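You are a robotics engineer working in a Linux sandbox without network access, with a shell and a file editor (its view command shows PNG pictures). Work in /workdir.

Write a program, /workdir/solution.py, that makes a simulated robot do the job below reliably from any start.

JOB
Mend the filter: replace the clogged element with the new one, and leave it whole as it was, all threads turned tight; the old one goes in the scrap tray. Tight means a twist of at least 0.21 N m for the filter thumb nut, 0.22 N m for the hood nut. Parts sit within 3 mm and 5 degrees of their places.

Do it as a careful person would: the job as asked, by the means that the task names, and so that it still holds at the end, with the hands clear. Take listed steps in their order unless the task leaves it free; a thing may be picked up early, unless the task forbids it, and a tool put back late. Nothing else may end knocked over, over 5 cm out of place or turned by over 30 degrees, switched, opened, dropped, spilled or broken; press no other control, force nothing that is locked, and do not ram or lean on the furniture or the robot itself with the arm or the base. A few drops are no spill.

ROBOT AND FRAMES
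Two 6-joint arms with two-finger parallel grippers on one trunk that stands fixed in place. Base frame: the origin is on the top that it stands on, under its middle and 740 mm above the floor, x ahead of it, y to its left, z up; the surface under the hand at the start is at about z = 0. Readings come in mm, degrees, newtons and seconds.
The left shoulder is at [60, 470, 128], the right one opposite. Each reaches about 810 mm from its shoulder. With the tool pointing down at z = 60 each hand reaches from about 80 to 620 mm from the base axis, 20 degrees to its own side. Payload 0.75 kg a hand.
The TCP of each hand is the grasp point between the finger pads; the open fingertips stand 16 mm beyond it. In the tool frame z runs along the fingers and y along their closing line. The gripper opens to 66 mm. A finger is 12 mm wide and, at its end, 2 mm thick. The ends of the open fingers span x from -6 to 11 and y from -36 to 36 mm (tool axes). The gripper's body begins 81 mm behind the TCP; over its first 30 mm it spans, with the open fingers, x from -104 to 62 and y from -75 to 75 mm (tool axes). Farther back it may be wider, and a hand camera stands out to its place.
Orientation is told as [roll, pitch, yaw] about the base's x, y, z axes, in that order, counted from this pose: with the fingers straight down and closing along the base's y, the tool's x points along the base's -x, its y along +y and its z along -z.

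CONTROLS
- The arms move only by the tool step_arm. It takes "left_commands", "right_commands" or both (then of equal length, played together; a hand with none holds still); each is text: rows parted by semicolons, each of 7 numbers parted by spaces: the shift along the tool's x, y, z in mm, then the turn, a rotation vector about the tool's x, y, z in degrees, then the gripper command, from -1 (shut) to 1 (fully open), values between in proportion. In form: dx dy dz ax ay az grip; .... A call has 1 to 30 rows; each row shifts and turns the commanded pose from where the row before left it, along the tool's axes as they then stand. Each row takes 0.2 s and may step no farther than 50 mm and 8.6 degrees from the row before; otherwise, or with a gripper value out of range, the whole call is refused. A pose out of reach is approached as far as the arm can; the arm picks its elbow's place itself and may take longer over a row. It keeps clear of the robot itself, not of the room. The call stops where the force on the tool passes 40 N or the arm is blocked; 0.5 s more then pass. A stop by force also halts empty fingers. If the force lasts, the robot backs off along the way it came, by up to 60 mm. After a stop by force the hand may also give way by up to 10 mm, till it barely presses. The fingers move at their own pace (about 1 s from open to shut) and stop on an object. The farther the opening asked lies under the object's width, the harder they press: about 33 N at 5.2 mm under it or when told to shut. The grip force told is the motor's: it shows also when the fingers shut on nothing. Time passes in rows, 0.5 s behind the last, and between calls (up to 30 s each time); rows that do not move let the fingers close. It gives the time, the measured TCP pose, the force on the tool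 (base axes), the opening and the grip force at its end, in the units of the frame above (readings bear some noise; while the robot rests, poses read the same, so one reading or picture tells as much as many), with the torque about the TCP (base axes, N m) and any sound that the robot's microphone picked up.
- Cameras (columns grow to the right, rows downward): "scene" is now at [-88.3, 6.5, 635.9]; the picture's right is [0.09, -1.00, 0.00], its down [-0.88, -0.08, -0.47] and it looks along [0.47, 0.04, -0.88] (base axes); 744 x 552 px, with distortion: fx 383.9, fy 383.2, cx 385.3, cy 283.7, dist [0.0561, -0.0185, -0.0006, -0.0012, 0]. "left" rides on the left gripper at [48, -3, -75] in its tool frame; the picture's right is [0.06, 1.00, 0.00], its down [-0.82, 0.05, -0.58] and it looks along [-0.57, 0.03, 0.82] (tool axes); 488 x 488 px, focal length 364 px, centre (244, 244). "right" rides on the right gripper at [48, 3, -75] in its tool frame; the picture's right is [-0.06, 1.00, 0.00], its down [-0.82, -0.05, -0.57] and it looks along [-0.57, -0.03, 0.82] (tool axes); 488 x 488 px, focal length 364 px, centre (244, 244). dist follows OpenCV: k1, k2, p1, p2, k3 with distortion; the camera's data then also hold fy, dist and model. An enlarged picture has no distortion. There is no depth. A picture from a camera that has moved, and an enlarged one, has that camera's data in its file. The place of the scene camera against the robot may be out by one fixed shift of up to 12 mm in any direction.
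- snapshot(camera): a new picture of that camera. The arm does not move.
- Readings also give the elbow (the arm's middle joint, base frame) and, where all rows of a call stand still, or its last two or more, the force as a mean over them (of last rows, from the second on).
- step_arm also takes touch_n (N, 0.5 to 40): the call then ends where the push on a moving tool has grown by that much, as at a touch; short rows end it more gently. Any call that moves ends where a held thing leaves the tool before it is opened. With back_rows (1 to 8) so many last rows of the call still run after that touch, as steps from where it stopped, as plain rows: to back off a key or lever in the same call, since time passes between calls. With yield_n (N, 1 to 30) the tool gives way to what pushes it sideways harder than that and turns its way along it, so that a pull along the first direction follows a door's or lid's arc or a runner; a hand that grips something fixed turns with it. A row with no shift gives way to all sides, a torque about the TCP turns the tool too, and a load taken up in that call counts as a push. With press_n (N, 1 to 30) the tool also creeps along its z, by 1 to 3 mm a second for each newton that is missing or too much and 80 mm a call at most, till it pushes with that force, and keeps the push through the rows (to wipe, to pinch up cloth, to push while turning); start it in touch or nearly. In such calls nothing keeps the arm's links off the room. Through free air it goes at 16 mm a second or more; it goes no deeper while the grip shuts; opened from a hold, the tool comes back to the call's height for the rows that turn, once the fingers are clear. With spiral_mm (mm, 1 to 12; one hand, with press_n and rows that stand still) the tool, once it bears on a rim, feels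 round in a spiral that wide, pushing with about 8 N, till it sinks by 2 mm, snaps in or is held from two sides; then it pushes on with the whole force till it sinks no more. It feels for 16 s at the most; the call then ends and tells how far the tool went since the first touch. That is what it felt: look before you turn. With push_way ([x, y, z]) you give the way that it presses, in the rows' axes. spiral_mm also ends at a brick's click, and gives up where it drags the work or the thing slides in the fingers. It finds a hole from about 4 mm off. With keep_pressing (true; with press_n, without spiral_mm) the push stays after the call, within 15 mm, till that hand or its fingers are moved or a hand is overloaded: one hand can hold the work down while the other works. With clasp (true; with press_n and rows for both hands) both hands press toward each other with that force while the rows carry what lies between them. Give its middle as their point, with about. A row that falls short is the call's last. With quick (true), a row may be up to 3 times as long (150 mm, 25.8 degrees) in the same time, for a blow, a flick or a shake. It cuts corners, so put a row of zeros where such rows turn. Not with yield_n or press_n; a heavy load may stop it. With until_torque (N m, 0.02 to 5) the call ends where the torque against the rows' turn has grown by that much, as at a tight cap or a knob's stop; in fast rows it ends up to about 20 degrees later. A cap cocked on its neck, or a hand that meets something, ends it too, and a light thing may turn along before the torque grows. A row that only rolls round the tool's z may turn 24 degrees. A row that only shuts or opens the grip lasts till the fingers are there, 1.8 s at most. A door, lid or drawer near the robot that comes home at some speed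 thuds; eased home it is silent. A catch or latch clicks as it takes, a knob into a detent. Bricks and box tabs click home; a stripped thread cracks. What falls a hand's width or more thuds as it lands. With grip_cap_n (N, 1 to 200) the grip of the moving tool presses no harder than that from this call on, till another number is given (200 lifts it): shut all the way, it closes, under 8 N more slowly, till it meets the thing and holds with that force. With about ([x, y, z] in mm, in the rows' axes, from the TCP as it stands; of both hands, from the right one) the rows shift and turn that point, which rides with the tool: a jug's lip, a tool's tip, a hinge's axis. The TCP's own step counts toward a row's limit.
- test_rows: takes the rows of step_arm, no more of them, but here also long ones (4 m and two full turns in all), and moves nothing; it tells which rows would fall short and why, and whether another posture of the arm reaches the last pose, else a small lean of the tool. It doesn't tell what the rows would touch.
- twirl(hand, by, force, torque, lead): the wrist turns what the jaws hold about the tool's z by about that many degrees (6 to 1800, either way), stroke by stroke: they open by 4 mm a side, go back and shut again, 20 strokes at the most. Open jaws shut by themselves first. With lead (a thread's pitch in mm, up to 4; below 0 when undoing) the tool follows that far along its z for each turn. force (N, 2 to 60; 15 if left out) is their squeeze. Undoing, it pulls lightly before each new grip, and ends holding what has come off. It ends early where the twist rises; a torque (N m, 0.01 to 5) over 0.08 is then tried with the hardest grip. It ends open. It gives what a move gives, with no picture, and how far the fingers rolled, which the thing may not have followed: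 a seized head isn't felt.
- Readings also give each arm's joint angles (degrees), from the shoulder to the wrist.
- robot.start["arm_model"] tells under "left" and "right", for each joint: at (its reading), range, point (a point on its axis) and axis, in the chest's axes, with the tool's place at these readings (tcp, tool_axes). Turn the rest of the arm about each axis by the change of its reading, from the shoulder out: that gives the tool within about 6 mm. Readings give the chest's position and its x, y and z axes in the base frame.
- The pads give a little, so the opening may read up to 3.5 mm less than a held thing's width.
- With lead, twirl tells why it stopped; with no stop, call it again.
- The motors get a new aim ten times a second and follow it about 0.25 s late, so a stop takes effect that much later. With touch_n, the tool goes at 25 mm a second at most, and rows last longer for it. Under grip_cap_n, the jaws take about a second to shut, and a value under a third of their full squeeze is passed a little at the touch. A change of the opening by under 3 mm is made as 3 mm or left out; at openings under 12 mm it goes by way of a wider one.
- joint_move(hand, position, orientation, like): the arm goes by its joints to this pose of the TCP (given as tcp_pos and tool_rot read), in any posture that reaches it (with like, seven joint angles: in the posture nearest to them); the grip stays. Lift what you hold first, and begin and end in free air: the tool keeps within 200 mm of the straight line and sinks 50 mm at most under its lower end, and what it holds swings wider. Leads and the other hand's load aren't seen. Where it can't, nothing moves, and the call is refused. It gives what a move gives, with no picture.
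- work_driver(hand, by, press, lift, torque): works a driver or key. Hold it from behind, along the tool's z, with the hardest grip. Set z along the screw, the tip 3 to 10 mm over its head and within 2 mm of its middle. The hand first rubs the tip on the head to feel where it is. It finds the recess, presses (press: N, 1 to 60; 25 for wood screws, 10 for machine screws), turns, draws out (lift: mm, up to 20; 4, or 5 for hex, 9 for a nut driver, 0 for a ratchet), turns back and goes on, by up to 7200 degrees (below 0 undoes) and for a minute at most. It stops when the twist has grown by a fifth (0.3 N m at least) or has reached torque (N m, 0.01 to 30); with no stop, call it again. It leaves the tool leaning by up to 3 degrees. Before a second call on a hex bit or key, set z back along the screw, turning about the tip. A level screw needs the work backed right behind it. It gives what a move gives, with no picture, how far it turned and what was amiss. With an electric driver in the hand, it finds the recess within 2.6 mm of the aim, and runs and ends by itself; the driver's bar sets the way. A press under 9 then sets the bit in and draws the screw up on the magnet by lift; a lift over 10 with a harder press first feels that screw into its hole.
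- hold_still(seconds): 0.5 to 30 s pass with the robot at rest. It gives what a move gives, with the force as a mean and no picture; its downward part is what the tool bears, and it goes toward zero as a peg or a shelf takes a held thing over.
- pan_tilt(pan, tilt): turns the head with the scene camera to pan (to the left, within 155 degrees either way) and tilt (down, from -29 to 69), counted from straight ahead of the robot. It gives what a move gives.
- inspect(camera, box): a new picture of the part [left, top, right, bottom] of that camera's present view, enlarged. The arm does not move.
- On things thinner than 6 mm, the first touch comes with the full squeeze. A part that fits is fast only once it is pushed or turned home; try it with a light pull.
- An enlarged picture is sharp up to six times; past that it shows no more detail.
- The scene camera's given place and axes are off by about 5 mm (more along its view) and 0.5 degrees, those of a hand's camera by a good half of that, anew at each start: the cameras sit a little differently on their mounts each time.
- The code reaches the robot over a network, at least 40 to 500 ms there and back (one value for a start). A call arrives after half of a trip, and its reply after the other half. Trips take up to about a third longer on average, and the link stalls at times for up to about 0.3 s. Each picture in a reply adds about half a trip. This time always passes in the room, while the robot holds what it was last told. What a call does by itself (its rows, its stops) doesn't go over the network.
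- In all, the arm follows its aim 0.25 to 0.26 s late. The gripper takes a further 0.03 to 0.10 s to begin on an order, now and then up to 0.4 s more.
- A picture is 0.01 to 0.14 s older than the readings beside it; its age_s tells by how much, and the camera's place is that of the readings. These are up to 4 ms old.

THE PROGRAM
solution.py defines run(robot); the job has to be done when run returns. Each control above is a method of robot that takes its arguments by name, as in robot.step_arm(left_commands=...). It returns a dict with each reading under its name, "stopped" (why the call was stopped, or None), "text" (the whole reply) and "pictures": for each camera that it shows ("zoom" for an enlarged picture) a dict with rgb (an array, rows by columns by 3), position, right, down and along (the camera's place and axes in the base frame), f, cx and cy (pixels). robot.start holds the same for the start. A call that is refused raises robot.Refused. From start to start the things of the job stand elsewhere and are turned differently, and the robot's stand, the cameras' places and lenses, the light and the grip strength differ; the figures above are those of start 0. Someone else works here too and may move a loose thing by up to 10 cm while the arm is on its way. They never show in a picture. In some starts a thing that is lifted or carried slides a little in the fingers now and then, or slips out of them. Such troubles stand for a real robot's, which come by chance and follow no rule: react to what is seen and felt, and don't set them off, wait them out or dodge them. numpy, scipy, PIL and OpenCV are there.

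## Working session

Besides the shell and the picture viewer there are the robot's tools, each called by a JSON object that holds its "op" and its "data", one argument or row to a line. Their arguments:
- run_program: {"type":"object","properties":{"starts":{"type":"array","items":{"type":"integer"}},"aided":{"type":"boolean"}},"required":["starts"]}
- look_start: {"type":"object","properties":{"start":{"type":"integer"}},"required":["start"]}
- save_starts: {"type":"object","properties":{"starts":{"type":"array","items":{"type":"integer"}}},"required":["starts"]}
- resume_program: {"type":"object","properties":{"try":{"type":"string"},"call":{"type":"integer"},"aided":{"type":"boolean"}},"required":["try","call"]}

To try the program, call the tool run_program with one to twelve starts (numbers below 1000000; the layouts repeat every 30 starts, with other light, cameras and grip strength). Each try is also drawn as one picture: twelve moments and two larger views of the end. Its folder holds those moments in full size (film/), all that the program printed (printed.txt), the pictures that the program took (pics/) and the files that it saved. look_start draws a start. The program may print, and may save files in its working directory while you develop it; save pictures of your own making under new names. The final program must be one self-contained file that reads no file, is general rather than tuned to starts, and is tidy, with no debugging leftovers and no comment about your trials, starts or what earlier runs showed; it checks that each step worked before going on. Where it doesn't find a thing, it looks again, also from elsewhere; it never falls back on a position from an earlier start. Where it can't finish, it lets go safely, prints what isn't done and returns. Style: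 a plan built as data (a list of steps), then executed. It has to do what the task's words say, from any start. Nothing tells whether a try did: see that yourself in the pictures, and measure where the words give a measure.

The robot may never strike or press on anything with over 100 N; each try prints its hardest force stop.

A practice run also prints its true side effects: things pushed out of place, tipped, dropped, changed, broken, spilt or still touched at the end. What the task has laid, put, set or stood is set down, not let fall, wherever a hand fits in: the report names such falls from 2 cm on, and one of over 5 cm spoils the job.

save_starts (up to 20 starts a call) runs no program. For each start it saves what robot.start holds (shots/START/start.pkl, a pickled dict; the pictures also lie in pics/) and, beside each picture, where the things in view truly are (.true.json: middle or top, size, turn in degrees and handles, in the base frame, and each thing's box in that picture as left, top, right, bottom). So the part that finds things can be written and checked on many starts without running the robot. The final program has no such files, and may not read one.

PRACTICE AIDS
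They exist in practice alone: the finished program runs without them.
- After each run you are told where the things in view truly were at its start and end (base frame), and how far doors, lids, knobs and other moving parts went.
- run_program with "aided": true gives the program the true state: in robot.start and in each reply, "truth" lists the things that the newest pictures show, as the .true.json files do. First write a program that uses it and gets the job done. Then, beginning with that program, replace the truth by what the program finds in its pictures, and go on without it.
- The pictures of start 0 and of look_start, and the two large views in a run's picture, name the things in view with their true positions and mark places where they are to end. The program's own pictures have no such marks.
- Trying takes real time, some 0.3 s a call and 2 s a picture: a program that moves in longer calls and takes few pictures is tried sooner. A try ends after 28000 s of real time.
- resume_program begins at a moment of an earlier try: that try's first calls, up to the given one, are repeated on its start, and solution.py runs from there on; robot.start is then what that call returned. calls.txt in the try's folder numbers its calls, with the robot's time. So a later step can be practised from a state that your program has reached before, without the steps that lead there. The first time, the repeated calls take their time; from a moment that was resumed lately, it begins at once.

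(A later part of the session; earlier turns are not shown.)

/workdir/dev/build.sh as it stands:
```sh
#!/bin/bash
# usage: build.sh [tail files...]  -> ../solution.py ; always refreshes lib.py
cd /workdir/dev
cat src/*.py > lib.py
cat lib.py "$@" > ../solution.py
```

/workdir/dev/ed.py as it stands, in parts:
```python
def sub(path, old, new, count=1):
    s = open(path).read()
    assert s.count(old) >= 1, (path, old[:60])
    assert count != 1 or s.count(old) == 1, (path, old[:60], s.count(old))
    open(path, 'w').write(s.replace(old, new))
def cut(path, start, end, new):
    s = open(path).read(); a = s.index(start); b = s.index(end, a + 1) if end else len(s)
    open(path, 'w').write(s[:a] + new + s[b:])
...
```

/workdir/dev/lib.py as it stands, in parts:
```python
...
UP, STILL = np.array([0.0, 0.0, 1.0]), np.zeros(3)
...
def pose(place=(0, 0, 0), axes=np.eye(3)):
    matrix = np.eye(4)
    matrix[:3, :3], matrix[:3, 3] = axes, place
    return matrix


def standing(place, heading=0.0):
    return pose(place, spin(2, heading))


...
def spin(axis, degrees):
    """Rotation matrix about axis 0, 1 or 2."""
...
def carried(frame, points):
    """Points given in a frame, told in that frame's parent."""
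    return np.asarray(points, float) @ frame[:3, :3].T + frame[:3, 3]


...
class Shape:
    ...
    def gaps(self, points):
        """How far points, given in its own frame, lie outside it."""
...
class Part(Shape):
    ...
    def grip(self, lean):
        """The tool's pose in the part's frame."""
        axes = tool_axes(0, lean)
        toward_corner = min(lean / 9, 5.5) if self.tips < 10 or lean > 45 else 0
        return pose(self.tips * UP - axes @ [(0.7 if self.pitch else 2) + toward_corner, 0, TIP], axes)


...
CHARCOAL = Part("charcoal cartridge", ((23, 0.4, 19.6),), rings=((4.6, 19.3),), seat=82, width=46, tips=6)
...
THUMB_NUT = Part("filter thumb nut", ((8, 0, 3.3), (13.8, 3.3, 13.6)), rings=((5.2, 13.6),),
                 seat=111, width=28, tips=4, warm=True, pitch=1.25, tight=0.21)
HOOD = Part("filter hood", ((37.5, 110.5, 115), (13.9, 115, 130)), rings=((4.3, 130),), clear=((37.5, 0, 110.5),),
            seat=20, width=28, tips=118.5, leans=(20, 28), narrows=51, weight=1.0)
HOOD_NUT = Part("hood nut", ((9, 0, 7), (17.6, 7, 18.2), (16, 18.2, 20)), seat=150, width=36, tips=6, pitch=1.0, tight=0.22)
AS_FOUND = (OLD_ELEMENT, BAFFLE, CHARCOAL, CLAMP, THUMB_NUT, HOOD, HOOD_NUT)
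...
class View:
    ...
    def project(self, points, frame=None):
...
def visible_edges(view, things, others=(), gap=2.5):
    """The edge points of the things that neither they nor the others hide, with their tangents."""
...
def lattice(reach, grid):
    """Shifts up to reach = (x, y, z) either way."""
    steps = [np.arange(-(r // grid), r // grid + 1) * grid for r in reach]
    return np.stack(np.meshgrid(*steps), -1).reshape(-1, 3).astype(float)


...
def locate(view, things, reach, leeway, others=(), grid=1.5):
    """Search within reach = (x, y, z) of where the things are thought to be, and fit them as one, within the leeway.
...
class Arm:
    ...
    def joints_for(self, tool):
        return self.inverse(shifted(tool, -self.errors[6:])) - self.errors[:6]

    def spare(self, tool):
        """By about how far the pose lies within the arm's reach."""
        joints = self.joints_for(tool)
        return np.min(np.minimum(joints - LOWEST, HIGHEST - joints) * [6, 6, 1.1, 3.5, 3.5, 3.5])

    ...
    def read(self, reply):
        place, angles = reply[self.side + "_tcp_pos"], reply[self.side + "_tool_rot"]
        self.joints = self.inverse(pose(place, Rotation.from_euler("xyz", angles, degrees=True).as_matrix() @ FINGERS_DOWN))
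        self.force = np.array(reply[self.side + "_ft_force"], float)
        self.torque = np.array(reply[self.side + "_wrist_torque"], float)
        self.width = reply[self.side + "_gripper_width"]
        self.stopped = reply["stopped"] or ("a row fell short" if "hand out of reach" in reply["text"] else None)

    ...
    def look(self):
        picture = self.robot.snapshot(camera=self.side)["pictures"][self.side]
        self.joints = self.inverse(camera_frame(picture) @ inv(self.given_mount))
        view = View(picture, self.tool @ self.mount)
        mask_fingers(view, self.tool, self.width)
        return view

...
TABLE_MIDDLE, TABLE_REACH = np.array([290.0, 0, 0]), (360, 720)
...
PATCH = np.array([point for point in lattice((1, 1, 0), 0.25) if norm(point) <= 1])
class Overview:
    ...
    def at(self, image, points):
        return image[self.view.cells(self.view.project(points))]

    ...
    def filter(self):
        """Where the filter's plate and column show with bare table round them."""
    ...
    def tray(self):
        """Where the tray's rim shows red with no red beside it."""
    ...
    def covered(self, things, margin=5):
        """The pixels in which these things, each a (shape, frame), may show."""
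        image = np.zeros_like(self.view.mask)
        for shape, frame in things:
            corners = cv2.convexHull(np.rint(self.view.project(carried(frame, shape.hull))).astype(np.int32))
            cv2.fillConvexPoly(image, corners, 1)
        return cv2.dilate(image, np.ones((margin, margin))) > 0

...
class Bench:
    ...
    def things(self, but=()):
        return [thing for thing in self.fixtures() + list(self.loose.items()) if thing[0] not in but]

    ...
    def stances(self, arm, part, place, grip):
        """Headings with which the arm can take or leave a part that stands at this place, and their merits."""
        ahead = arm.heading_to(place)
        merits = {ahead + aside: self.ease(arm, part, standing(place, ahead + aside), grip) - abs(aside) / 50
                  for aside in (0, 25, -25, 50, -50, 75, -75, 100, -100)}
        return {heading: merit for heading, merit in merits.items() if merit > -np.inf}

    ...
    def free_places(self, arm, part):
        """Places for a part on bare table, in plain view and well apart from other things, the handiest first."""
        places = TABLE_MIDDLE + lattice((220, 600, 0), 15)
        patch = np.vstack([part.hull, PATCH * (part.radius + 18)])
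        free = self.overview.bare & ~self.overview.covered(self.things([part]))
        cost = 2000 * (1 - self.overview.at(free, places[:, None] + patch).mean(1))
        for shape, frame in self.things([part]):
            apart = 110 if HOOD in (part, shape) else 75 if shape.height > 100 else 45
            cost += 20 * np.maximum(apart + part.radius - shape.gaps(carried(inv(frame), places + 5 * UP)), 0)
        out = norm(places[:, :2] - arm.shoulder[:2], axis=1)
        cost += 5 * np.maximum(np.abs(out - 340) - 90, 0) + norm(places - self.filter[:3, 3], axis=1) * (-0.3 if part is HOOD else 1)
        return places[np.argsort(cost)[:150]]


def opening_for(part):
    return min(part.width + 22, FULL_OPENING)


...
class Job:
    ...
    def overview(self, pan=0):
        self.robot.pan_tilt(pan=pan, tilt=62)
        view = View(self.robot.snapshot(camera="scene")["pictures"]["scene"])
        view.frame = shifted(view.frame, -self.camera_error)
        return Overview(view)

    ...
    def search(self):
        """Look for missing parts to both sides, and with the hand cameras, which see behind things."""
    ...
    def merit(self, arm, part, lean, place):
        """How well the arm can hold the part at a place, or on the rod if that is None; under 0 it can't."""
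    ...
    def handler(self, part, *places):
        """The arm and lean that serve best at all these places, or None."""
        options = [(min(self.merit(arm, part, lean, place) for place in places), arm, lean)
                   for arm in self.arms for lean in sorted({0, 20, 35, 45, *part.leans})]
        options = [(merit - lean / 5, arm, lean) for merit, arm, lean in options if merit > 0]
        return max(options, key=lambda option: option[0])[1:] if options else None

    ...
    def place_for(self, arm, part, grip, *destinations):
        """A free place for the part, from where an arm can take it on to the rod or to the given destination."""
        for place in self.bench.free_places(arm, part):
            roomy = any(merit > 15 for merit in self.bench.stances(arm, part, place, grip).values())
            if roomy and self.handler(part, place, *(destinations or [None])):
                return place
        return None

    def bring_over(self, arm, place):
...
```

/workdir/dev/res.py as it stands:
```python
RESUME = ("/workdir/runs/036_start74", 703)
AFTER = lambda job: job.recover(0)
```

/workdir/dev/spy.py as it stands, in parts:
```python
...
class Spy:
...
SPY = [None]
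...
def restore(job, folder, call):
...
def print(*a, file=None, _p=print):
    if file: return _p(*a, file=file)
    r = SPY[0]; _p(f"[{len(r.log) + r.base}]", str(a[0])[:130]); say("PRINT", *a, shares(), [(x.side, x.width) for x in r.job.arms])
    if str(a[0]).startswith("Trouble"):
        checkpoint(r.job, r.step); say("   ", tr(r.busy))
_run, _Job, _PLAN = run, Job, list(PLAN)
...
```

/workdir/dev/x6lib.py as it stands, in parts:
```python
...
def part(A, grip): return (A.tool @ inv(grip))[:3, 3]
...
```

```bash
cd /workdir/dev; cat ed.py; rm -rf src_039; cp -r src src_039; python3 - <<'EOF'
from ed import *
sub(J, '''        """A free place for the part, from where an arm can take it on to the rod or to the given destination."""
        for place in self.bench.free_places(arm, part):
            roomy = any(merit > 15 for merit in self.bench.stances(arm, part, place, grip).values())
            if roomy and self.handler(part, place, *(destinations or [None])):
                return place
        return None
''', '''        """A free place for the part, at best one from where an arm can take it on to the rod or to the given destination."""
        roomy = []
        for place in self.bench.free_places(arm, part):
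            apart = all(norm(place - other) > 35 for other in roomy)
            if apart and any(merit > 15 for merit in self.bench.stances(arm, part, place, grip).values()):
                if self.handler(part, place, *(destinations or [None])):
                    return place
                roomy.append(place)
        return roomy[0] if roomy else None
''')
sub(B, "return places[np.argsort(cost)[:150]]", "return places[np.argsort(cost)[:400]]")
EOF
cat feas.py | head -40; ls ../runs/039_start116 | head -50 | tr '\n' ' '
```

```text
def sub(path, old, new, count=1):
    s = open(path).read()
    assert s.count(old) >= 1, (path, old[:60])
    assert count != 1 or s.count(old) == 1, (path, old[:60], s.count(old))
    open(path, 'w').write(s.replace(old, new))
def cut(path, start, end, new):
    s = open(path).read(); a = s.index(start); b = s.index(end, a + 1) if end else len(s)
    open(path, 'w').write(s[:a] + new + s[b:])
G, P, V, A, B, J = ('src/' + n for n in ('1_geometry.py', '2_parts.py', '3_vision.py', '4_arm.py', '5_bench.py', '6_job.py'))
from lib import *
import pickle,collections
class R: start=pickle.load(open('../shots/0/start.pkl','rb'))
arms=Arm(R,'right'),Arm(R,'left')
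b=Bench(); b.filter=standing((220,0,0)); b.leaflet=standing((480,0,0))
rng=np.random.default_rng(0)
LE=(46,55,68,-46,-55)
for part in (HOOD,NEW_ELEMENT,CHARCOAL,BAFFLE,THUMB_NUT,HOOD_NUT):
    # standing feasibility
    print(part.name,'stand',{l:[round(max(b.stances(arms[0],part,np.array([60+r*0.9,-470+r*0.436,0]),part.grip(l)).values(),default=-99)) for r in (250,300,350,400,450)] for l in LE})
    c=collections.Counter(); n=0
    while n<150:
        p=np.array([rng.uniform(120,480),rng.uniform(-650,650),part.radius]); h=rng.uniform(0,360)
        f=pose(p,spin(2,h)@spin(1,90)); f=shifted(f,-f[:3,2]*part.height/2)
        pts=carried(f,part.hull)
        if min(s.gaps(carried(inv(fr),pts)).min() for s,fr in b.fixtures())<3: continue
        n+=1
        ok={l for a in arms for l in LE if b.ease(a,part,f@standing(STILL,180*(l<0)),part.grip(l))>0}
        c.update(ok); c['any']+=bool(ok); c['pos']+=any(l>0 for l in ok)
    print('   ',dict(c))
calls.txt ck0.pkl ck111.pkl ck143.pkl ck237.pkl ck254.pkl ck274.pkl ck300.pkl ck320.pkl ck338.pkl ck356.pkl ck375.pkl ck39.pkl ck396.pkl ck470.pkl ck491.pkl ck561.pkl ck584.pkl ck628.pkl ck647.pkl ck659.pkl ck669.pkl ck686.pkl ck689.pkl ck704.pkl ck724.pkl ck738.pkl ck751.pkl ck767.pkl film film.png log.pkl log.txt ov139672287726096.pkl ov139672287728208.pkl ov139672288923888.pkl ov139672288924192.pkl ov139672289017360.pkl ov139672291163872.pkl ov139672291371824.pkl ov139672291374288.pkl ov139672291404112.pkl ov139672291908240.pkl ov139672291908560.pkl ov139672291952112.pkl ov139672299958032.pkl ov139672299961840.pkl ov139672547177680.pkl ov139672547816896.pkl pics 
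```

```bash
cd /workdir/dev; ./build.sh spy.py; cat > off.py <<'EOF'
# offline: job = load(folder, call)
import os, pickle
os.makedirs('/tmp/off', exist_ok=True); os.chdir('/tmp/off')
exec(open('/workdir/dev/lib.py').read() + open('/workdir/dev/spy.py').read())
class R:
    start = pickle.load(open('/workdir/shots/0/start.pkl', 'rb')); Refused = Exception
def load(folder, call):
    r = SPY[0] = Spy(R); job = r.job = _Job(r); restore(job, '/workdir/runs/' + folder, call); return job
EOF
cat > /tmp/t.py <<'EOF'
exec(open('/workdir/dev/off.py').read())
job = load('039_start116', 628); arm = job.arms[1]; b = job.bench
t = time.time(); _p = __builtins__.print
_p(job.place_for(arm, CHARCOAL, arm.grip, None), time.time() - t)
P = b.free_places(arm, CHARCOAL); _p(P[::20, :2].T)
_p([job.merit(a, CHARCOAL, 0, None) for a in job.arms], b.filter[:3, 3], b.tray[:3, 3], arm.lean)
EOF
python3 /tmp/t.py
```

```text
[170. 120.   0.] 3.3384451866149902
[[170. 155. 155. 170. 140. 290. 200. 410. 350. 455. 395. 470. 335. 320. 215. 485. 380. 455. 365. 485.]
 [120. 180. 210. 240. 240. 330. 120. 330. 375. 270. 390. 375. 345. 465. 195. 330. 495. 480. 525. 495.]]
[np.float64(22.132489717694817), np.float64(-33.04396430576663)] [214.1 -50.7   0. ] [335.9 170.4   0. ] 35
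```

```bash
cd /workdir/dev; python3 - <<'EOF'
from ed import *
cut(B, "        cost = 2000 * (1 - self.overview.at(free", "\n\ndef opening_for", '''        crowding = 2000 * (1 - self.overview.at(free, places[:, None] + patch).mean(1))
        for shape, frame in self.things([part]):
            apart = 110 if HOOD in (part, shape) else 75 if shape.height > 100 else 45
            crowding += 20 * np.maximum(apart + part.radius - shape.gaps(carried(inv(frame), places + 5 * UP)), 0)
        stretch = np.maximum(np.abs(norm(places[:, :2] - arm.shoulder[:2], axis=1) - 340) - 90, 0)
        order = np.argsort(crowding + 5 * stretch + norm(places - self.filter[:3, 3], axis=1) * (-0.3 if part is HOOD else 1))
        return places[order[crowding[order] < crowding.min() + 600]]
''')
EOF
./build.sh spy.py; python3 /tmp/t.py
cat > /tmp/t2.py <<'EOF'
exec(open('/workdir/dev/off.py').read())
import glob, re
_p = __builtins__.print
import importlib.util
def old_places(self, arm, part):
    places = TABLE_MIDDLE + lattice((220, 600, 0), 15)
    patch = np.vstack([part.hull, PATCH * (part.radius + 18)])
    free = self.overview.bare & ~self.overview.covered(self.things([part]))
    cost = 2000 * (1 - self.overview.at(free, places[:, None] + patch).mean(1))
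    for shape, frame in self.things([part]):
        apart = 110 if HOOD in (part, shape) else 75 if shape.height > 100 else 45
        cost += 20 * np.maximum(apart + part.radius - shape.gaps(carried(inv(frame), places + 5 * UP)), 0)
    out = norm(places[:, :2] - arm.shoulder[:2], axis=1)
    cost += 5 * np.maximum(np.abs(out - 340) - 90, 0) + norm(places - self.filter[:3, 3], axis=1) * (-0.3 if part is HOOD else 1)
    return places[np.argsort(cost)[:150]]
def old_for(self, arm, part, grip):
    for place in old_places(self.bench, arm, part):
        roomy = any(merit > 15 for merit in self.bench.stances(arm, part, place, grip).values())
        if roomy and self.handler(part, place, None): return place
names = {p.name: p for p in AS_FOUND}
n = diff = 0
for f in sorted(glob.glob('/workdir/runs/03[46]_*/log.txt')):
    for m in re.finditer(r'\[(\d+)\] == set_aside (.*) t ', open(f).read()):
        job = load(f.split('/')[-2], int(m[1])); part = names[m[2]]
        job.bench.dropped = None
        ch = job.handler(part, None); arm, lean = ch
        a, b = old_for(job, arm, part, part.grip(lean)), job.place_for(arm, part, part.grip(lean)); n += 1
        if a is None or norm(a - b) > 1: diff += 1; _p(f[14:26], part.name, a, b)
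_p(n, diff)
EOF
python3 /tmp/t2.py
```

```text
[  80. -150.    0.] 4.620009660720825
[[ 170.  155.  155.  170.  140.  290.  200.  410.  350.  455.  395.  470.  335.  320.  215.  485.  380.  455.  365.  485.  500.   80.  290.  380.  440.  185.  500.  155.  500.   80.  245.  230.   95.  155.  170.  245.
   245.  275.  290.]
 [ 120.  180.  210.  240.  240.  330.  120.  330.  375.  270.  390.  375.  345.  465.  195.  330.  495.  480.  525.  495.  435.  270.  495.  585.  585.  315.  540.  300.  165.  285.  480.  525. -150. -255. -315. -405.
  -480. -555. -555.]]
[np.float64(22.132489717694817), np.float64(-33.04396430576663)] [214.1 -50.7   0. ] [335.9 170.4   0. ] 35
140 0
```

```bash
cd /workdir/dev; cat mont.py; cat seen.py | head -30; for r in 113 114 117 118 120; do grep -n "tilt 1[78]" ../runs/039_start$r/log.txt | grep "part \[\|load \[" | head -4 | cut -c1-170 | sed "s/^/$r /"; done; ls ../runs/039_start120/pics | sed -n '1,8p'
```

```text
import sys,glob,os
from PIL import Image, ImageDraw
def mont(files,out,cols=4,w=400):
    ims=[Image.open(f).convert('RGB') for f in files]
    h=int(w*0.75); rows=(len(ims)+cols-1)//cols
    M=Image.new('RGB',(cols*w,rows*h))
    for i,(im,f) in enumerate(zip(ims,files)):
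        im=im.copy(); im.thumbnail((w,h)); ImageDraw.Draw(im).text((3,3),os.path.basename(f),fill=(255,0,0)); M.paste(im,(i%cols*w,i//cols*h))
    M.save(out)
if __name__=='__main__': mont(sys.argv[2:],sys.argv[1])
import re,glob,ast,collections,sys
C=collections.defaultdict(lambda:[0,0]); miss=[]
for f in sorted(glob.glob('../runs/03[3468]*/log.txt')):
    found=None
    for l in open(f):
        if 'on table scene' in l: found=ast.literal_eval(l[l.index('{'):])
        elif ' survey ' in l and found is not None:
            s=ast.literal_eval(l[l.index('{'):l.index('}')+1])
            for p,(pos,t) in s.items():
                if t==0:
                    C[p][0]+=1
                    if p not in found: C[p][1]+=1; miss.append((f[8:-8],l.split(']')[0][1:],p,pos[:2]))
            found=None
print(dict(C)); 
for m in miss: print(*m)
113 183:[595]   load [0.79] lean 0 slid [-1.3  0.1 -0.1] [ 0.1 -0.6  0. ] w 38.8 at [ 153.6 -245.1   22.9] true [148.0, -231.0] z22.0 tilt 179 yaw -146.0
113 184:[601]   load [0.95] lean 0 slid [-1.3  0.   0. ] [ 0.2 -0.7  0. ] w 38.8 at [ 270.8 -112.5  168.1] true [269.0, -101.0] z166.0 tilt 179 yaw -154.0
113 248:[858]   part [0.47] [ 308.1 -231.7   -2.5]  true [304.0, -220.0] z0.0 tilt 180 yaw 8.0
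113 249:[862]   part [0.55] [ 308.9 -232.    -4.5]  true [304.0, -220.0] z0.0 tilt 180 yaw 8.0
114 174:[655]   load [0.75] lean 0 slid [3.7 0.  2.7] [ 0.   0.7 -0. ] w 26.4 at [ 282.4 -283.7   17.7] true [276.0, -280.0] z20.0 tilt 178 yaw 144.0
114 183:[683]   part [0.83] [ 511.1 -134.2   -2.3]  true [505.0, -132.0] z0.0 tilt 180 yaw -155.0
114 184:[687]   part [0.82] [ 511.2 -134.2   -1.8]  true [505.0, -132.0] z0.0 tilt 180 yaw -155.0
114 195:[743]   part [0.83] [ 511.3 -101.1   -2.5]  true [505.0, -99.0] z0.0 tilt 180 yaw 157.0
117 126:[458]   load [0.84] lean 28 slid [ 0.9 -0.1 -1.1] [ 0.2 -0.2  0. ] w 47.8 at [129.6 -97.3  25.9] true [134.0, -95.0] z23.0 tilt 179 yaw 85.0
117 127:[464]   load [0.81] lean 28 slid [ 0.9 -0.1 -1.1] [ 0.3 -0.2  0. ] w 47.8 at [268.9  48.3 167.5] true [272.0, 50.0] z167.0 tilt 180 yaw 105.0
117 130:[495]   load [0.76] lean 28 slid [ 1.  -0.1 -1.2] [ 0.3 -0.1  0. ] w 47.8 at [268.9  48.3  54.1] true [274.0, 50.0] z53.0 tilt 180 yaw 104.0
117 184:[711]   part [0.54] [180.4 169.5  -4.9]  true [186.0, 172.0] z0.0 tilt 180 yaw -72.0
120 130:[533]   part [0.97] [316.7 265.4   0.7]  true [306.0, 269.0] z0.0 tilt 180 yaw -67.0
120 131:[537]   part [0.96] [316.7 265.6   1. ]  true [306.0, 269.0] z0.0 tilt 180 yaw -67.0
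120 133:[545]   load [1.0] lean 0 slid [ 0.6 -0.1 -0.8] [ 0.1 -0.2  0. ] w 43.5 at [316.5 264.3  22.2] true [306.0, 268.0] z21.0 tilt 179 yaw -68.0
120 134:[554]   load [0.91] lean 0 slid [ 0.6 -0.1 -0.8] [ 0.   1.5 -0. ] w 43.5 at [274.5  -3.9 166. ] true [269.0, 0.0] z165.0 tilt 179 yaw -169.0
000_left.json
000_left.png
000_right.json
000_right.png
000_scene.json
000_scene.png
004_right.json
004_right.png
```

```bash
cd /workdir/dev; for r in 113 114 117 120; do echo $r $(ls ../runs/039_start$r/pics | grep png | grep -E "^(84[4-9]|85[6-9]|86[0-9]|68[2-9]|69[0-4]|71[0-5])" | grep -v zoom | tr '\n' ' '); done; grep -n "tilt 1[78]" ../runs/039_start120/log.txt | grep -A3 "\[85[6-9]\|\[86" | cut -c1-150 | head -5; cat ../runs/039_start120/pics/004_right.json
```

```text
113 689_right.png 867_right.png
114 688_right.png 693_right.png 846_right.png 856_right.png 860_right.png 865_right.png
117 694_left.png
120 692_left.png 869_right.png
202:[856] LANDED hood nut true [293.0, 113.0] z0.0 tilt 180 yaw -178.0 | seen [([295.0, 108.0, -0.0], 0)] []
203:[859]   part [0.5] [300.  107.1  -2.3]  true [293.0, 113.0] z0.0 tilt 180 yaw -178.0
204:[863]   part [0.58] [300.6 107.   -4.8]  true [293.0, 113.0] z0.0 tilt 180 yaw -178.0
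206:[871]   load [0.71] lean 0 slid [-1.8 -0.  -0.7] [-0.1 -0.7 -0. ] w 33.9 at [300.2 106.6  16.8] true [292.0, 113.0] z21.0 tilt 180 yaw -179.0
207:[877]   load [0.68] lean 0 slid [-1.8 -0.1 -0.7] [-0.1 -0.5 -0. ] w 33.9 at [276.   -2.8 168.4] true [267.0, 1.0] z173.0 tilt 180 yaw -33.0
{"position": [206.1, -505.9, 376.5], "right": [0.3097, 0.9508, -0.0057], "down": [0.7822, -0.2514, 0.57], "along": [0.5405, -0.181, -0.8216], "f": 363.5, "cx": 244.0, "cy": 244.0, "age_s": 0.045}
```

```bash
cd /workdir/dev; for r in 113 114 120; do ls ../runs/039_start$r/pics | grep png | wc -l;  ls ../runs/039_start$r/pics | grep png | grep -v zoom | awk -F_ '$1>=680 && $1<=890' | tr '\n' ' '; done; sed -n 856,880p ../runs/039_start120/calls.txt | cut -c1-80
```

```text
237
689_right.png 696_right.png 716_right.png 723_right.png 787_right.png 792_right.png 797_right.png 807_right.png 815_right.png 842_right.png 853_right.png 867_right.png 871_right.png 875_right.png 885_right.png 278
688_right.png 693_right.png 697_right.png 709_right.png 724_scene.png 737_right.png 741_right.png 783_scene.png 798_right.png 803_right.png 839_right.png 846_right.png 856_right.png 860_right.png 865_right.png 886_right.png 207
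692_left.png 697_left.png 701_left.png 709_left.png 716_left.png 737_left.png 745_left.png 812_left.png 820_right.png 824_right.png 833_right.png 839_right.png 869_right.png 883_right.png 888_left.png 856 1477.1 s inspect
857 1483.5 s step_arm
858 1484.3 s step_arm
859 1484.5 s snapshot
860 1486.3 s step_arm
861 1488.7 s step_arm
862 1489.5 s step_arm
863 1489.6 s snapshot
864 1491.8 s step_arm
865 1492.6 s step_arm
866 1493.5 s step_arm
867 1494.4 s step_arm
868 1496.0 s step_arm
869 1498.0 s step_arm
870 1498.8 s step_arm
871 1498.9 s snapshot
872 1501.5 s step_arm
873 1508.2 s step_arm
874 1512.6 s step_arm
875 1514.2 s step_arm
876 1515.1 s step_arm
877 1515.2 s snapshot
878 1517.5 s step_arm
879 1518.4 s step_arm
880 1519.2 s step_arm
```

```bash
cd /workdir/dev; ls ../runs/039_start120/pics | grep png | awk -F_ '$1>=880 && $1<=925' | tr '\n' ' '; ls ../runs/039_start113/pics | grep png | awk -F_ '$1>=880 && $1<=925' | tr '\n' ' '; ls ../runs/039_start114/pics | grep png | awk -F_ '$1>=700 && $1<=800' | tr '\n' ' '; grep -c "snapshot\|inspect" ../runs/039_start120/calls.txt; head -856 ../runs/039_start120/calls.txt | grep -c "snapshot\|inspect\|pan_tilt"
```

```text
883_right.png 888_left.png 894_left.png 902_left.png 915_scene.png 916_zoom.png 917_zoom.png 920_left.png 924_left.png 885_right.png 899_scene.png 900_zoom.png 901_zoom.png 904_right.png 912_scene.png 913_zoom.png 914_zoom.png 917_right.png 921_right.png 709_right.png 724_scene.png 725_zoom.png 726_zoom.png 727_zoom.png 728_zoom.png 729_zoom.png 730_zoom.png 731_zoom.png 732_zoom.png 733_zoom.png 734_zoom.png 737_right.png 741_right.png 783_scene.png 784_zoom.png 785_zoom.png 786_zoom.png 787_zoom.png 788_zoom.png 789_zoom.png 790_zoom.png 791_zoom.png 792_zoom.png 793_zoom.png 794_zoom.png 795_zoom.png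 798_right.png 204
106
```

```bash
cd /workdir/runs; python3 ../dev/mont.py /tmp/m.png 039_start120/pics/{920,924,932}_left.png 039_start113/pics/{904,921}_right.png 039_start114/pics/{737,741,798}_right.png
```

```text
(no output)
```

View /tmp/m.png

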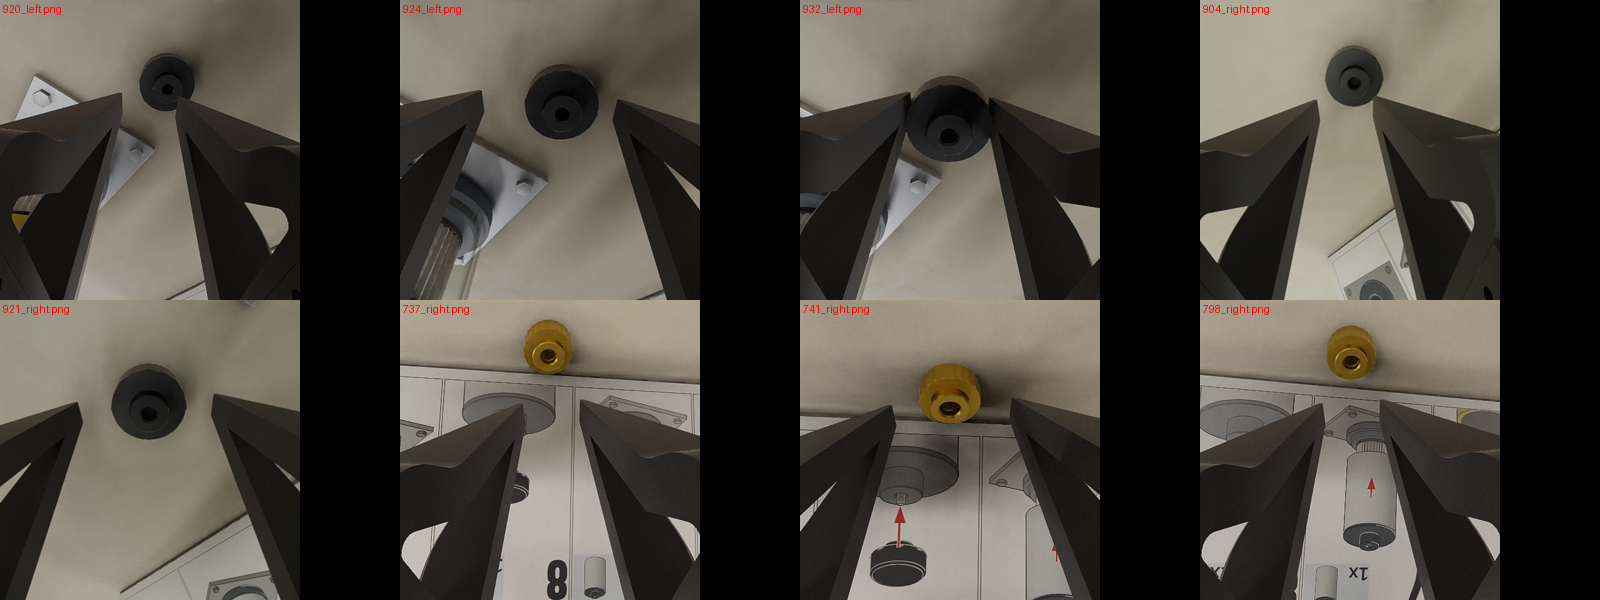

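```bash
cd /workdir/dev; cat >> off.py <<'EOF'
import json, glob, re
_p = __builtins__.print
def picture(path):
    d = json.load(open(path[:-3] + 'json')); d['rgb'] = np.array(Image.open(path).convert('RGB')); return d
def looks(folder, pattern):
    """For log lines that match: (line, job at the last checkpoint, arm, view) of the snapshot just before."""
    F = '/workdir/runs/' + folder
    L = pickle.load(open(F + '/log.pkl', 'rb'))
    snaps = [i + 1 for i, (n, k, r) in enumerate(L) if n == 'snapshot' and k['camera'] != 'scene']
    pics = sorted((p for p in glob.glob(F + '/pics/*.png') if re.search(r'/\d+_(left|right).png', p) and '/000_' not in p), key=lambda p: int(p.split('/')[-1].split('_')[0]))
    assert len(snaps) == len(pics), (len(snaps), len(pics))
    cks = sorted(int(p.split('ck')[-1][:-4]) for p in glob.glob(F + '/ck*.pkl'))
    for line in open(F + '/log.txt'):
        if re.search(pattern, line):
            c = int(line[1:line.index(']')]); k = snaps.index(c); job = load(folder, max(x for x in cks if x <= c))
            arm = job.arms[L[c - 1][1]['camera'] == 'left']
            arm.width = next(r[arm.side + '_gripper_width'] for n, _, r in L[:c][::-1] if arm.side + '_gripper_width' in r)
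            class S:
                @staticmethod
                def snapshot(camera): return {'pictures': {camera: picture(pics[k])}}
            arm.robot = S
            yield line, job, arm, arm.look()
EOF
cat > /tmp/t3.py <<'EOF'
exec(open('/workdir/dev/off.py').read())
from dataclasses import replace
def over(part): return pose(part.height * UP, spin(1, 180))
TN = replace(THUMB_NUT, rings=((5.2, 13.6), (4.2, 0))); HN = replace(HOOD_NUT, rings=((3.2, 0),))
for folder in ('039_start113', '039_start114', '039_start117', '039_start120', '036_start74', '036_start79', '036_start82'):
    txt = open(f'/workdir/runs/{folder}/log.txt').read()
    steps = [(int(m[1]), m[2]) for m in re.finditer(r'\[(\d+)\] == \w+ (.*) t ', txt)]
    for line, job, arm, view in looks(folder, r'^\[\d+\]   part \['):
        c = int(line[1:line.index(']')]); name = [s for k, s in steps if k <= c][-1]
        if 'nut' not in name: continue
        part = TN if 'thumb' in name else HN
        xy = [float(v) for v in re.findall(r'\] \[([^\]]*)\]', line)[0].split()]
        f = pose((xy[0], xy[1], 0))
        out = [locate(view, [(part, g)], (6, 6, 0), (3, 3, 2.5, .5, .5, .01)) for g in (f, f @ over(part))]
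        _p(folder[9:], c, name[:8], re.findall(r'tilt \d+', line), 'old' in line, [(round(s, 2), round(m[2, 3] + (m[:3, :3] @ f[:3, 3])[2], 1)) for m, s in out])
EOF
python3 /tmp/t3.py | sed 's/np.float64//g'
```

```text
113 214 filter t ['tilt 0'] False [((0.94), (-1.0)), ((0.62), (2.0))]
113 622 filter t ['tilt 0'] False [((0.93), (-0.7)), ((0.62), (2.2))]
113 626 filter t ['tilt 0'] False [((0.9), (-0.3)), ((0.57), (2.7))]
113 813 hood nut ['tilt 0'] False [((0.85), (0.6)), ((0.57), (5.5))]
113 817 hood nut ['tilt 0'] False [((0.83), (1.0)), ((0.39), (-0.7))]
113 858 hood nut ['tilt 180'] False [((0.5), (-2.5)), ((0.85), (0.1))]
113 862 hood nut ['tilt 180'] False [((0.59), (-4.0)), ((0.86), (0.6))]
114 115 hood nut ['tilt 0'] False [((0.85), (0.4)), ((0.55), (5.4))]
114 640 filter t ['tilt 0'] True [((0.89), (-3.3)), ((0.76), (-0.2))]
114 644 filter t ['tilt 0'] True [((0.79), (-3.5)), ((0.68), (-0.2))]
114 683 filter t ['tilt 180'] False [((0.81), (-2.3)), ((0.71), (0.8))]
114 687 filter t ['tilt 180'] False [((0.85), (-1.8)), ((0.73), (1.4))]
114 743 filter t ['tilt 180'] False [((0.82), (-2.6)), ((0.76), (0.5))]
114 748 filter t ['tilt 180'] False [((0.79), (-1.8)), ((0.66), (1.5))]
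114 800 filter t ['tilt 180'] True [((0.76), (-2.6)), ((0.69), (0.6))]
114 804 filter t ['tilt 180'] True [((0.87), (-3.5)), ((0.73), (-0.2))]
114 809 filter t ['tilt 180'] True [((0.83), (-3.6)), ((0.69), (-0.3))]
117 131 hood nut ['tilt 0'] False [((0.74), (-0.3)), ((0.55), (4.7))]
117 711 filter t ['tilt 180'] False [((0.5), (-1.9)), ((0.57), (-1.2))]
117 740 filter t ['tilt 180'] False [((0.54), (-4.6)), ((0.56), (-2.2))]
120 133 hood nut ['tilt 0'] False [((0.87), (0.8)), ((0.57), (5.7))]
120 271 filter t ['tilt 0'] False [((0.86), (-0.2)), ((0.52), (2.7))]
120 642 filter t ['tilt 0'] False [((0.87), (-0.1)), ((0.54), (2.7))]
120 646 filter t ['tilt 0'] False [((0.86), (0.2)), ((0.54), (3.3))]
120 828 hood nut ['tilt 0'] False [((0.81), (0.4)), ((0.54), (5.3))]
120 833 hood nut ['tilt 0'] False [((0.85), (0.6)), ((0.44), (4.4))]
120 859 hood nut ['tilt 180'] False [((0.53), (-2.4)), ((0.93), (0.1))]
120 863 hood nut ['tilt 180'] False [((0.58), (-4.8)), ((0.89), (0.2))]
74 110 hood nut ['tilt 0'] False [((0.85), (0.5)), ((0.43), (2.3))]
74 231 filter t ['tilt 0'] False [((0.94), (-1.1)), ((0.58), (1.8))]
74 562 filter t ['tilt 0'] False [((0.93), (-1.3)), ((0.59), (1.5))]
74 566 filter t ['tilt 0'] False [((0.9), (-0.6)), ((0.54), (2.5))]
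79 121 hood nut ['tilt 0'] False [((0.85), (0.8)), ((0.36), (2.6))]
79 255 filter t ['tilt 0'] False [((0.92), (-1.4)), ((0.59), (1.4))]
79 581 filter t ['tilt 0'] False [((0.94), (-1.6)), ((0.63), (1.3))]
79 585 filter t ['tilt 0'] False [((0.93), (-1.1)), ((0.64), (1.9))]
79 737 hood nut ['tilt 0'] False [((0.84), (0.7)), ((0.57), (5.5))]
79 741 hood nut ['tilt 0'] False [((0.82), (1.2)), ((0.34), (2.5))]
82 116 hood nut ['tilt 0'] False [((0.79), (-0.0)), ((0.54), (4.6))]
82 239 filter t ['tilt 0'] False [((0.89), (-1.1)), ((0.57), (1.9))]
82 560 filter t ['tilt 0'] False [((0.89), (-0.7)), ((0.6), (2.2))]
82 564 filter t ['tilt 0'] False [((0.77), (-0.5)), ((0.51), (2.7))]
82 766 hood nut ['tilt 0'] False [((0.81), (-0.2)), ((0.55), (4.6))]
82 770 hood nut ['tilt 0'] False [((0.84), (0.3)), ((0.53), (5.2))]
```

```bash
cd /workdir/dev; grep -h -A12 '"filter thumb nut"' ../shots/0/pics/*scene.true.json | tr -d ' \n' | cut -c1-300; echo; cat > /tmp/t4.py <<'EOF'
exec(open('/workdir/dev/off.py').read())
from dataclasses import replace
def over(part): return pose(part.height * UP, spin(1, 180))
S = []
for folder in ('039_start114', '039_start117'):
    for line, job, arm, view in looks(folder, r'^\[(68[37]|74[38]|80[049]|711|740)\]   part \['):
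        xy = [float(v) for v in re.findall(r'\] \[([^\]]*)\]', line)[0].split()]
        S.append((view, pose((xy[0], xy[1], 0))))
for rb, hb, ri in product((7.5, 8, 8.6), (3.3, 4.2, 5), (4.6, 5.2)):
    part = replace(THUMB_NUT, tiers=((rb, 0, hb), (13.8, hb, 13.6)), rings=((5.2, 13.6), (ri, 0)))
    _p(rb, hb, ri, [round(float(locate(v, [(part, f @ over(part))], (6, 6, 0), (3, 3, 2.5, .5, .5, .01))[1]), 2) for v, f in S])
ims = []
part = replace(THUMB_NUT, rings=((5.2, 13.6), (5, 0)))
for v, f in (S[1], S[3], S[-2], S[-1]):
    m, s = locate(v, [(part, f @ over(part))], (6, 6, 0), (3, 3, 2.5, .5, .5, .01))
    px = v.project(visible_edges(v, [(part, m @ f @ over(part))], gap=1.5)[0]); c = np.maximum(px.mean(0).astype(int) - 65, 0)
    im = cv2.resize(v.rgb[c[1]:c[1] + 130, c[0]:c[0] + 130].astype(np.uint8), None, fx=3, fy=3, interpolation=cv2.INTER_CUBIC)
    for p in (px - c + 0.5) * 3: cv2.circle(im, tuple(p.astype(int).tolist()), 1, (0, 255, 255), -1)
    ims.append(im)
Image.fromarray(np.hstack(ims)).save('/tmp/m.png')
EOF
python3 /tmp/t4.py
```

```text
7.5 3.3 4.6 [0.73, 0.68, 0.73, 0.66, 0.66, 0.71, 0.73, 0.51, 0.53]
7.5 3.3 5.2 [0.65, 0.62, 0.63, 0.56, 0.57, 0.68, 0.68, 0.46, 0.45]
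7.5 4.2 4.6 [0.61, 0.5, 0.63, 0.46, 0.56, 0.6, 0.62, 0.44, 0.43]
7.5 4.2 5.2 [0.71, 0.57, 0.7, 0.57, 0.68, 0.67, 0.7, 0.5, 0.48]
7.5 5 4.6 [0.55, 0.48, 0.59, 0.5, 0.51, 0.6, 0.58, 0.45, 0.47]
7.5 5 5.2 [0.59, 0.38, 0.58, 0.47, 0.63, 0.67, 0.61, 0.45, 0.45]
8 3.3 4.6 [0.74, 0.7, 0.77, 0.67, 0.73, 0.76, 0.71, 0.54, 0.57]
8 3.3 5.2 [0.67, 0.65, 0.69, 0.6, 0.64, 0.73, 0.64, 0.52, 0.48]
8 4.2 4.6 [0.65, 0.54, 0.71, 0.62, 0.6, 0.74, 0.6, 0.58, 0.45]
8 4.2 5.2 [0.7, 0.62, 0.73, 0.65, 0.73, 0.79, 0.67, 0.5, 0.5]
8 5 4.6 [0.58, 0.49, 0.57, 0.52, 0.56, 0.73, 0.6, 0.56, 0.48]
8 5 5.2 [0.62, 0.6, 0.62, 0.56, 0.66, 0.79, 0.63, 0.59, 0.5]
8.6 3.3 4.6 [0.76, 0.68, 0.76, 0.66, 0.71, 0.9, 0.82, 0.62, 0.6]
8.6 3.3 5.2 [0.68, 0.65, 0.67, 0.64, 0.62, 0.83, 0.78, 0.59, 0.62]
8.6 4.2 4.6 [0.75, 0.75, 0.76, 0.73, 0.7, 0.81, 0.77, 0.6, 0.6]
8.6 4.2 5.2 [0.8, 0.79, 0.78, 0.8, 0.75, 0.86, 0.82, 0.64, 0.65]
8.6 5 4.6 [0.7, 0.71, 0.74, 0.78, 0.75, 0.81, 0.69, 0.6, 0.62]
8.6 5 5.2 [0.79, 0.76, 0.77, 0.78, 0.8, 0.86, 0.78, 0.62, 0.65]
```

View /tmp/m.png

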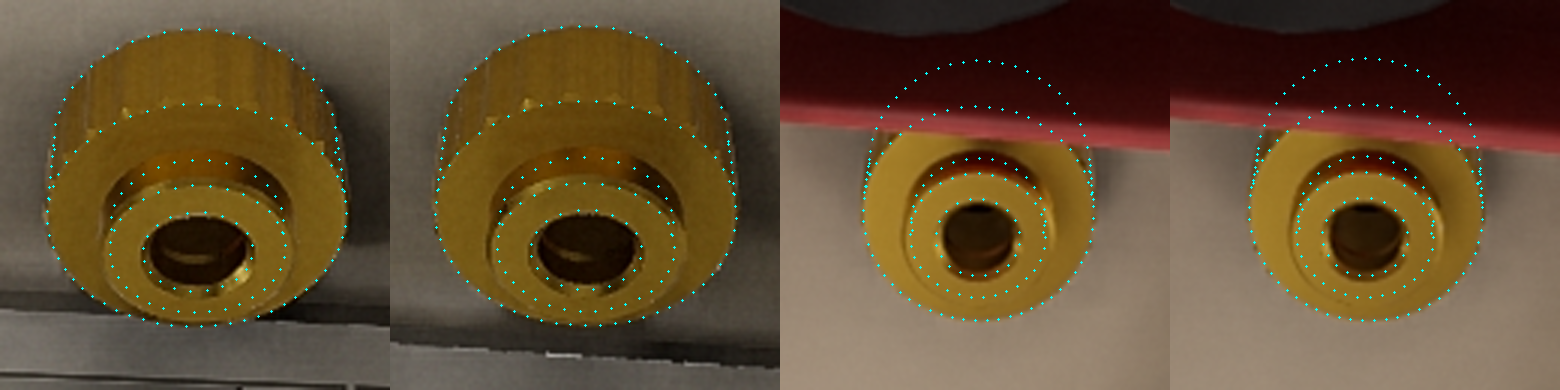

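```bash
cd /workdir/dev; python3 - <<'EOF'
import json
d=json.load(open('../shots/0/pics/000_scene.true.json'))
for t in (d if isinstance(d,list) else d.get('things',d)):
    if 'nut' in str(t): print(t)
EOF
python3 - <<'EOF'
s=open('/tmp/t4.py').read()
s=s[:s.index('for rb, hb')]+'''
res=[]
for rb, f0, hb, ri in product((8.6, 9), (-1, -0.5, 0), (3.3, 3.8), (4.2, 4.7, 5.2)):
    part = replace(THUMB_NUT, tiers=((rb, f0, hb), (13.8, hb, 13.6)), rings=((5.2, 13.6), (ri, f0)))
    sh=[round(float(locate(v, [(part, f @ over(part))], (6, 6, 0), (3, 3, 2.5, .5, .5, .01))[1]), 2) for v, f in S]
    res.append((round(np.mean(sh),3), rb, f0, hb, ri, sh))
for r in sorted(res)[::-1][:10]: _p(*r)
'''
open('/tmp/t5.py','w').write(s)
EOF
python3 /tmp/t5.py
```

```text
{'name': 'hood nut', 'centre': [270.0, 0.0, 160.0], 'size': [36.0, 36.0, 20.0], 'yaw': -90.0, 'tilt': 0, 'foot_top_z': [150.0, 170.0], 'box': [398, 214, 422, 238]}
0.822 9 -0.5 3.3 5.2 [0.92, 0.86, 0.88, 0.86, 0.82, 0.89, 0.94, 0.61, 0.62]
0.82 9 0 3.8 5.2 [0.91, 0.82, 0.91, 0.81, 0.85, 0.89, 0.94, 0.61, 0.64]
0.819 9 -1 3.3 5.2 [0.85, 0.9, 0.86, 0.85, 0.79, 0.91, 0.89, 0.65, 0.67]
0.813 9 0 3.3 4.2 [0.88, 0.9, 0.89, 0.85, 0.85, 0.88, 0.9, 0.56, 0.61]
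0.813 9 -0.5 3.8 5.2 [0.88, 0.81, 0.87, 0.81, 0.81, 0.91, 0.88, 0.66, 0.69]
0.812 9 -0.5 3.3 4.2 [0.9, 0.82, 0.89, 0.86, 0.85, 0.88, 0.9, 0.58, 0.63]
0.806 9 0 3.8 4.2 [0.88, 0.78, 0.9, 0.83, 0.86, 0.88, 0.92, 0.56, 0.64]
0.796 9 -1 3.8 5.2 [0.84, 0.8, 0.85, 0.79, 0.78, 0.91, 0.86, 0.65, 0.68]
0.791 8.6 -1 3.8 5.2 [0.86, 0.76, 0.85, 0.8, 0.79, 0.88, 0.84, 0.66, 0.68]
0.778 9 0 3.3 4.7 [0.83, 0.86, 0.85, 0.82, 0.81, 0.84, 0.86, 0.54, 0.59]
```

```bash
cd /workdir/dev; cat > /tmp/t3.py <<'EOF'
exec(open('/workdir/dev/off.py').read())
from dataclasses import replace
def over(part): return pose(part.height * UP, spin(1, 180))
T2 = replace(THUMB_NUT, tiers=((9, 0, 3.8), (13.8, 3.8, 13.6)), rings=((5.2, 13.6), (5.2, 0)))
for folder in ('039_start113', '039_start114', '039_start120', '036_start74', '036_start79', '036_start82', '036_start85', '036_start88'):
    txt = open(f'/workdir/runs/{folder}/log.txt').read()
    steps = [(int(m[1]), m[2]) for m in re.finditer(r'\[(\d+)\] == \w+ (.*) t ', txt)]
    for line, job, arm, view in looks(folder, r'^\[\d+\]   part \['):
        c = int(line[1:line.index(']')]); name = [s for k, s in steps if k <= c][-1]
        if 'thumb' not in name: continue
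        xy = [float(v) for v in re.findall(r'\] \[([^\]]*)\]', line)[0].split()]
        f = pose((xy[0], xy[1], 0))
        out = [locate(view, [(part, g)], (6, 6, 0), (3, 3, 2.5, .5, .5, .01)) for part, g in ((THUMB_NUT, f), (T2, f), (T2, f @ over(T2)))]
        _p(folder[9:], c, re.findall(r'tilt \d+', line), 'old' in line, [(round(float(s), 2), round(float(m[2, 3] + (m[:3, :3] @ f[:3, 3])[2]), 1)) for m, s in out])
EOF
python3 /tmp/t3.py
```

```text
113 214 ['tilt 0'] False [(0.94, -1.0), (0.96, -0.8), (0.55, 2.6)]
113 622 ['tilt 0'] False [(0.93, -0.7), (0.94, -0.5), (0.55, 2.8)]
113 626 ['tilt 0'] False [(0.9, -0.3), (0.88, -0.2), (0.52, 3.3)]
114 640 ['tilt 0'] True [(0.89, -3.3), (0.89, -3.3), (0.94, 0.4)]
114 644 ['tilt 0'] True [(0.79, -3.5), (0.81, -3.3), (0.98, 0.6)]
114 683 ['tilt 180'] False [(0.81, -2.3), (0.8, -2.1), (0.91, 1.7)]
114 687 ['tilt 180'] False [(0.85, -1.8), (0.77, -1.4), (0.82, 2.2)]
114 743 ['tilt 180'] False [(0.82, -2.6), (0.83, -2.2), (0.91, 1.6)]
114 748 ['tilt 180'] False [(0.79, -1.8), (0.77, -1.3), (0.81, 2.2)]
114 800 ['tilt 180'] True [(0.76, -2.6), (0.8, -2.3), (0.85, 1.4)]
114 804 ['tilt 180'] True [(0.87, -3.5), (0.88, -3.4), (0.89, 0.3)]
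114 809 ['tilt 180'] True [(0.83, -3.6), (0.81, -3.4), (0.94, 0.6)]
120 271 ['tilt 0'] False [(0.86, -0.2), (0.87, -0.1), (0.48, 3.4)]
120 642 ['tilt 0'] False [(0.87, -0.1), (0.87, -0.0), (0.54, 3.3)]
120 646 ['tilt 0'] False [(0.86, 0.2), (0.86, 0.5), (0.49, 4.0)]
74 231 ['tilt 0'] False [(0.94, -1.1), (0.96, -1.1), (0.56, 2.3)]
74 562 ['tilt 0'] False [(0.93, -1.3), (0.91, -1.2), (0.58, 2.1)]
74 566 ['tilt 0'] False [(0.9, -0.6), (0.93, -0.4), (0.51, 3.1)]
79 255 ['tilt 0'] False [(0.92, -1.4), (0.9, -1.1), (0.55, 2.0)]
79 581 ['tilt 0'] False [(0.94, -1.6), (0.93, -1.4), (0.58, 1.9)]
79 585 ['tilt 0'] False [(0.93, -1.1), (0.96, -1.0), (0.59, 2.5)]
82 239 ['tilt 0'] False [(0.89, -1.1), (0.89, -0.9), (0.53, 2.6)]
82 560 ['tilt 0'] False [(0.89, -0.7), (0.9, -0.5), (0.54, 2.8)]
82 564 ['tilt 0'] False [(0.77, -0.5), (0.8, -0.3), (0.49, 3.2)]
85 231 ['tilt 0'] False [(0.89, -0.1), (0.91, 0.1), (0.53, 3.6)]
85 560 ['tilt 0'] False [(0.96, 0.2), (0.93, 0.4), (0.53, 3.8)]
85 564 ['tilt 0'] False [(0.99, 0.6), (0.94, 0.7), (0.53, 4.3)]
88 286 ['tilt 0'] False [(0.89, -2.6), (0.89, -2.4), (0.56, 1.0)]
88 596 ['tilt 0'] False [(0.9, -2.3), (0.9, -2.1), (0.56, 1.0)]
88 600 ['tilt 0'] False [(0.89, -1.9), (0.87, -1.8), (0.53, 1.7)]
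88 658 ['tilt 0'] False [(0.89, -1.4), (0.91, -1.3), (0.56, 2.1)]
88 662 ['tilt 0'] False [(0.87, -1.5), (0.86, -1.3), (0.61, 1.7)]
88 666 ['tilt 0'] False [(0.86, -1.4), (0.87, -1.3), (0.53, 2.3)]
88 717 ['tilt 0'] False [(0.89, -1.5), (0.87, -1.2), (0.53, 2.0)]
88 721 ['tilt 0'] False [(0.9, -1.8), (0.88, -1.6), (0.62, 1.5)]
88 725 ['tilt 0'] False [(0.89, -1.5), (0.91, -1.3), (0.53, 2.2)]
```

```bash
cd /workdir/dev; cat > /tmp/t6.py <<'EOF'
exec(open('/workdir/dev/off.py').read())
job = load('039_start120', 856); R_, L_ = job.arms
nut = HOOD_NUT; REV = pose(nut.height * UP, spin(0, 180))
for x, z in ((250, 300), (300, 300), (300, 380), (360, 300), (360, 380), (420, 330)):
    frame = pose((x, 0, z), spin(0, -90))
    _p(x, z, 'giver', {lean: [round(R_.spare(frame @ standing(STILL, r) @ REV @ nut.grip(lean))) for r in (0, 90, 180, 270)] for lean in (0, 45)},
       'taker', [[round(L_.spare(frame @ standing(d * UP, r) @ nut.grip(0))) for d in (0, 55)] for r in (0, 90, 180, 270)])
frame = pose((300, 0, 330), spin(0, -90))
for r in (0, 90, 180, 270):
    g = frame @ standing(STILL, r) @ REV @ nut.grip(0); t = frame @ standing(STILL, r) @ nut.grip(0)
    _p(r, R_.joints_for(g), g[:3, 0], L_.joints_for(t), t[:3, 0])
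EOF
python3 /tmp/t6.py; cat res.py
```

```text
RESUME = ("/workdir/runs/036_start74", 703)
AFTER = lambda job: job.recover(0)Traceback (most recent call last):
  File "/tmp/t6.py", line 2, in <module>
    job = load('039_start120', 856); R_, L_ = job.arms
  File "<string>", line 8, in load
  File "<string>", line 1736, in restore
FileNotFoundError: [Errno 2] No such file or directory: '/workdir/runs/039_start120/ck856.pkl'
```

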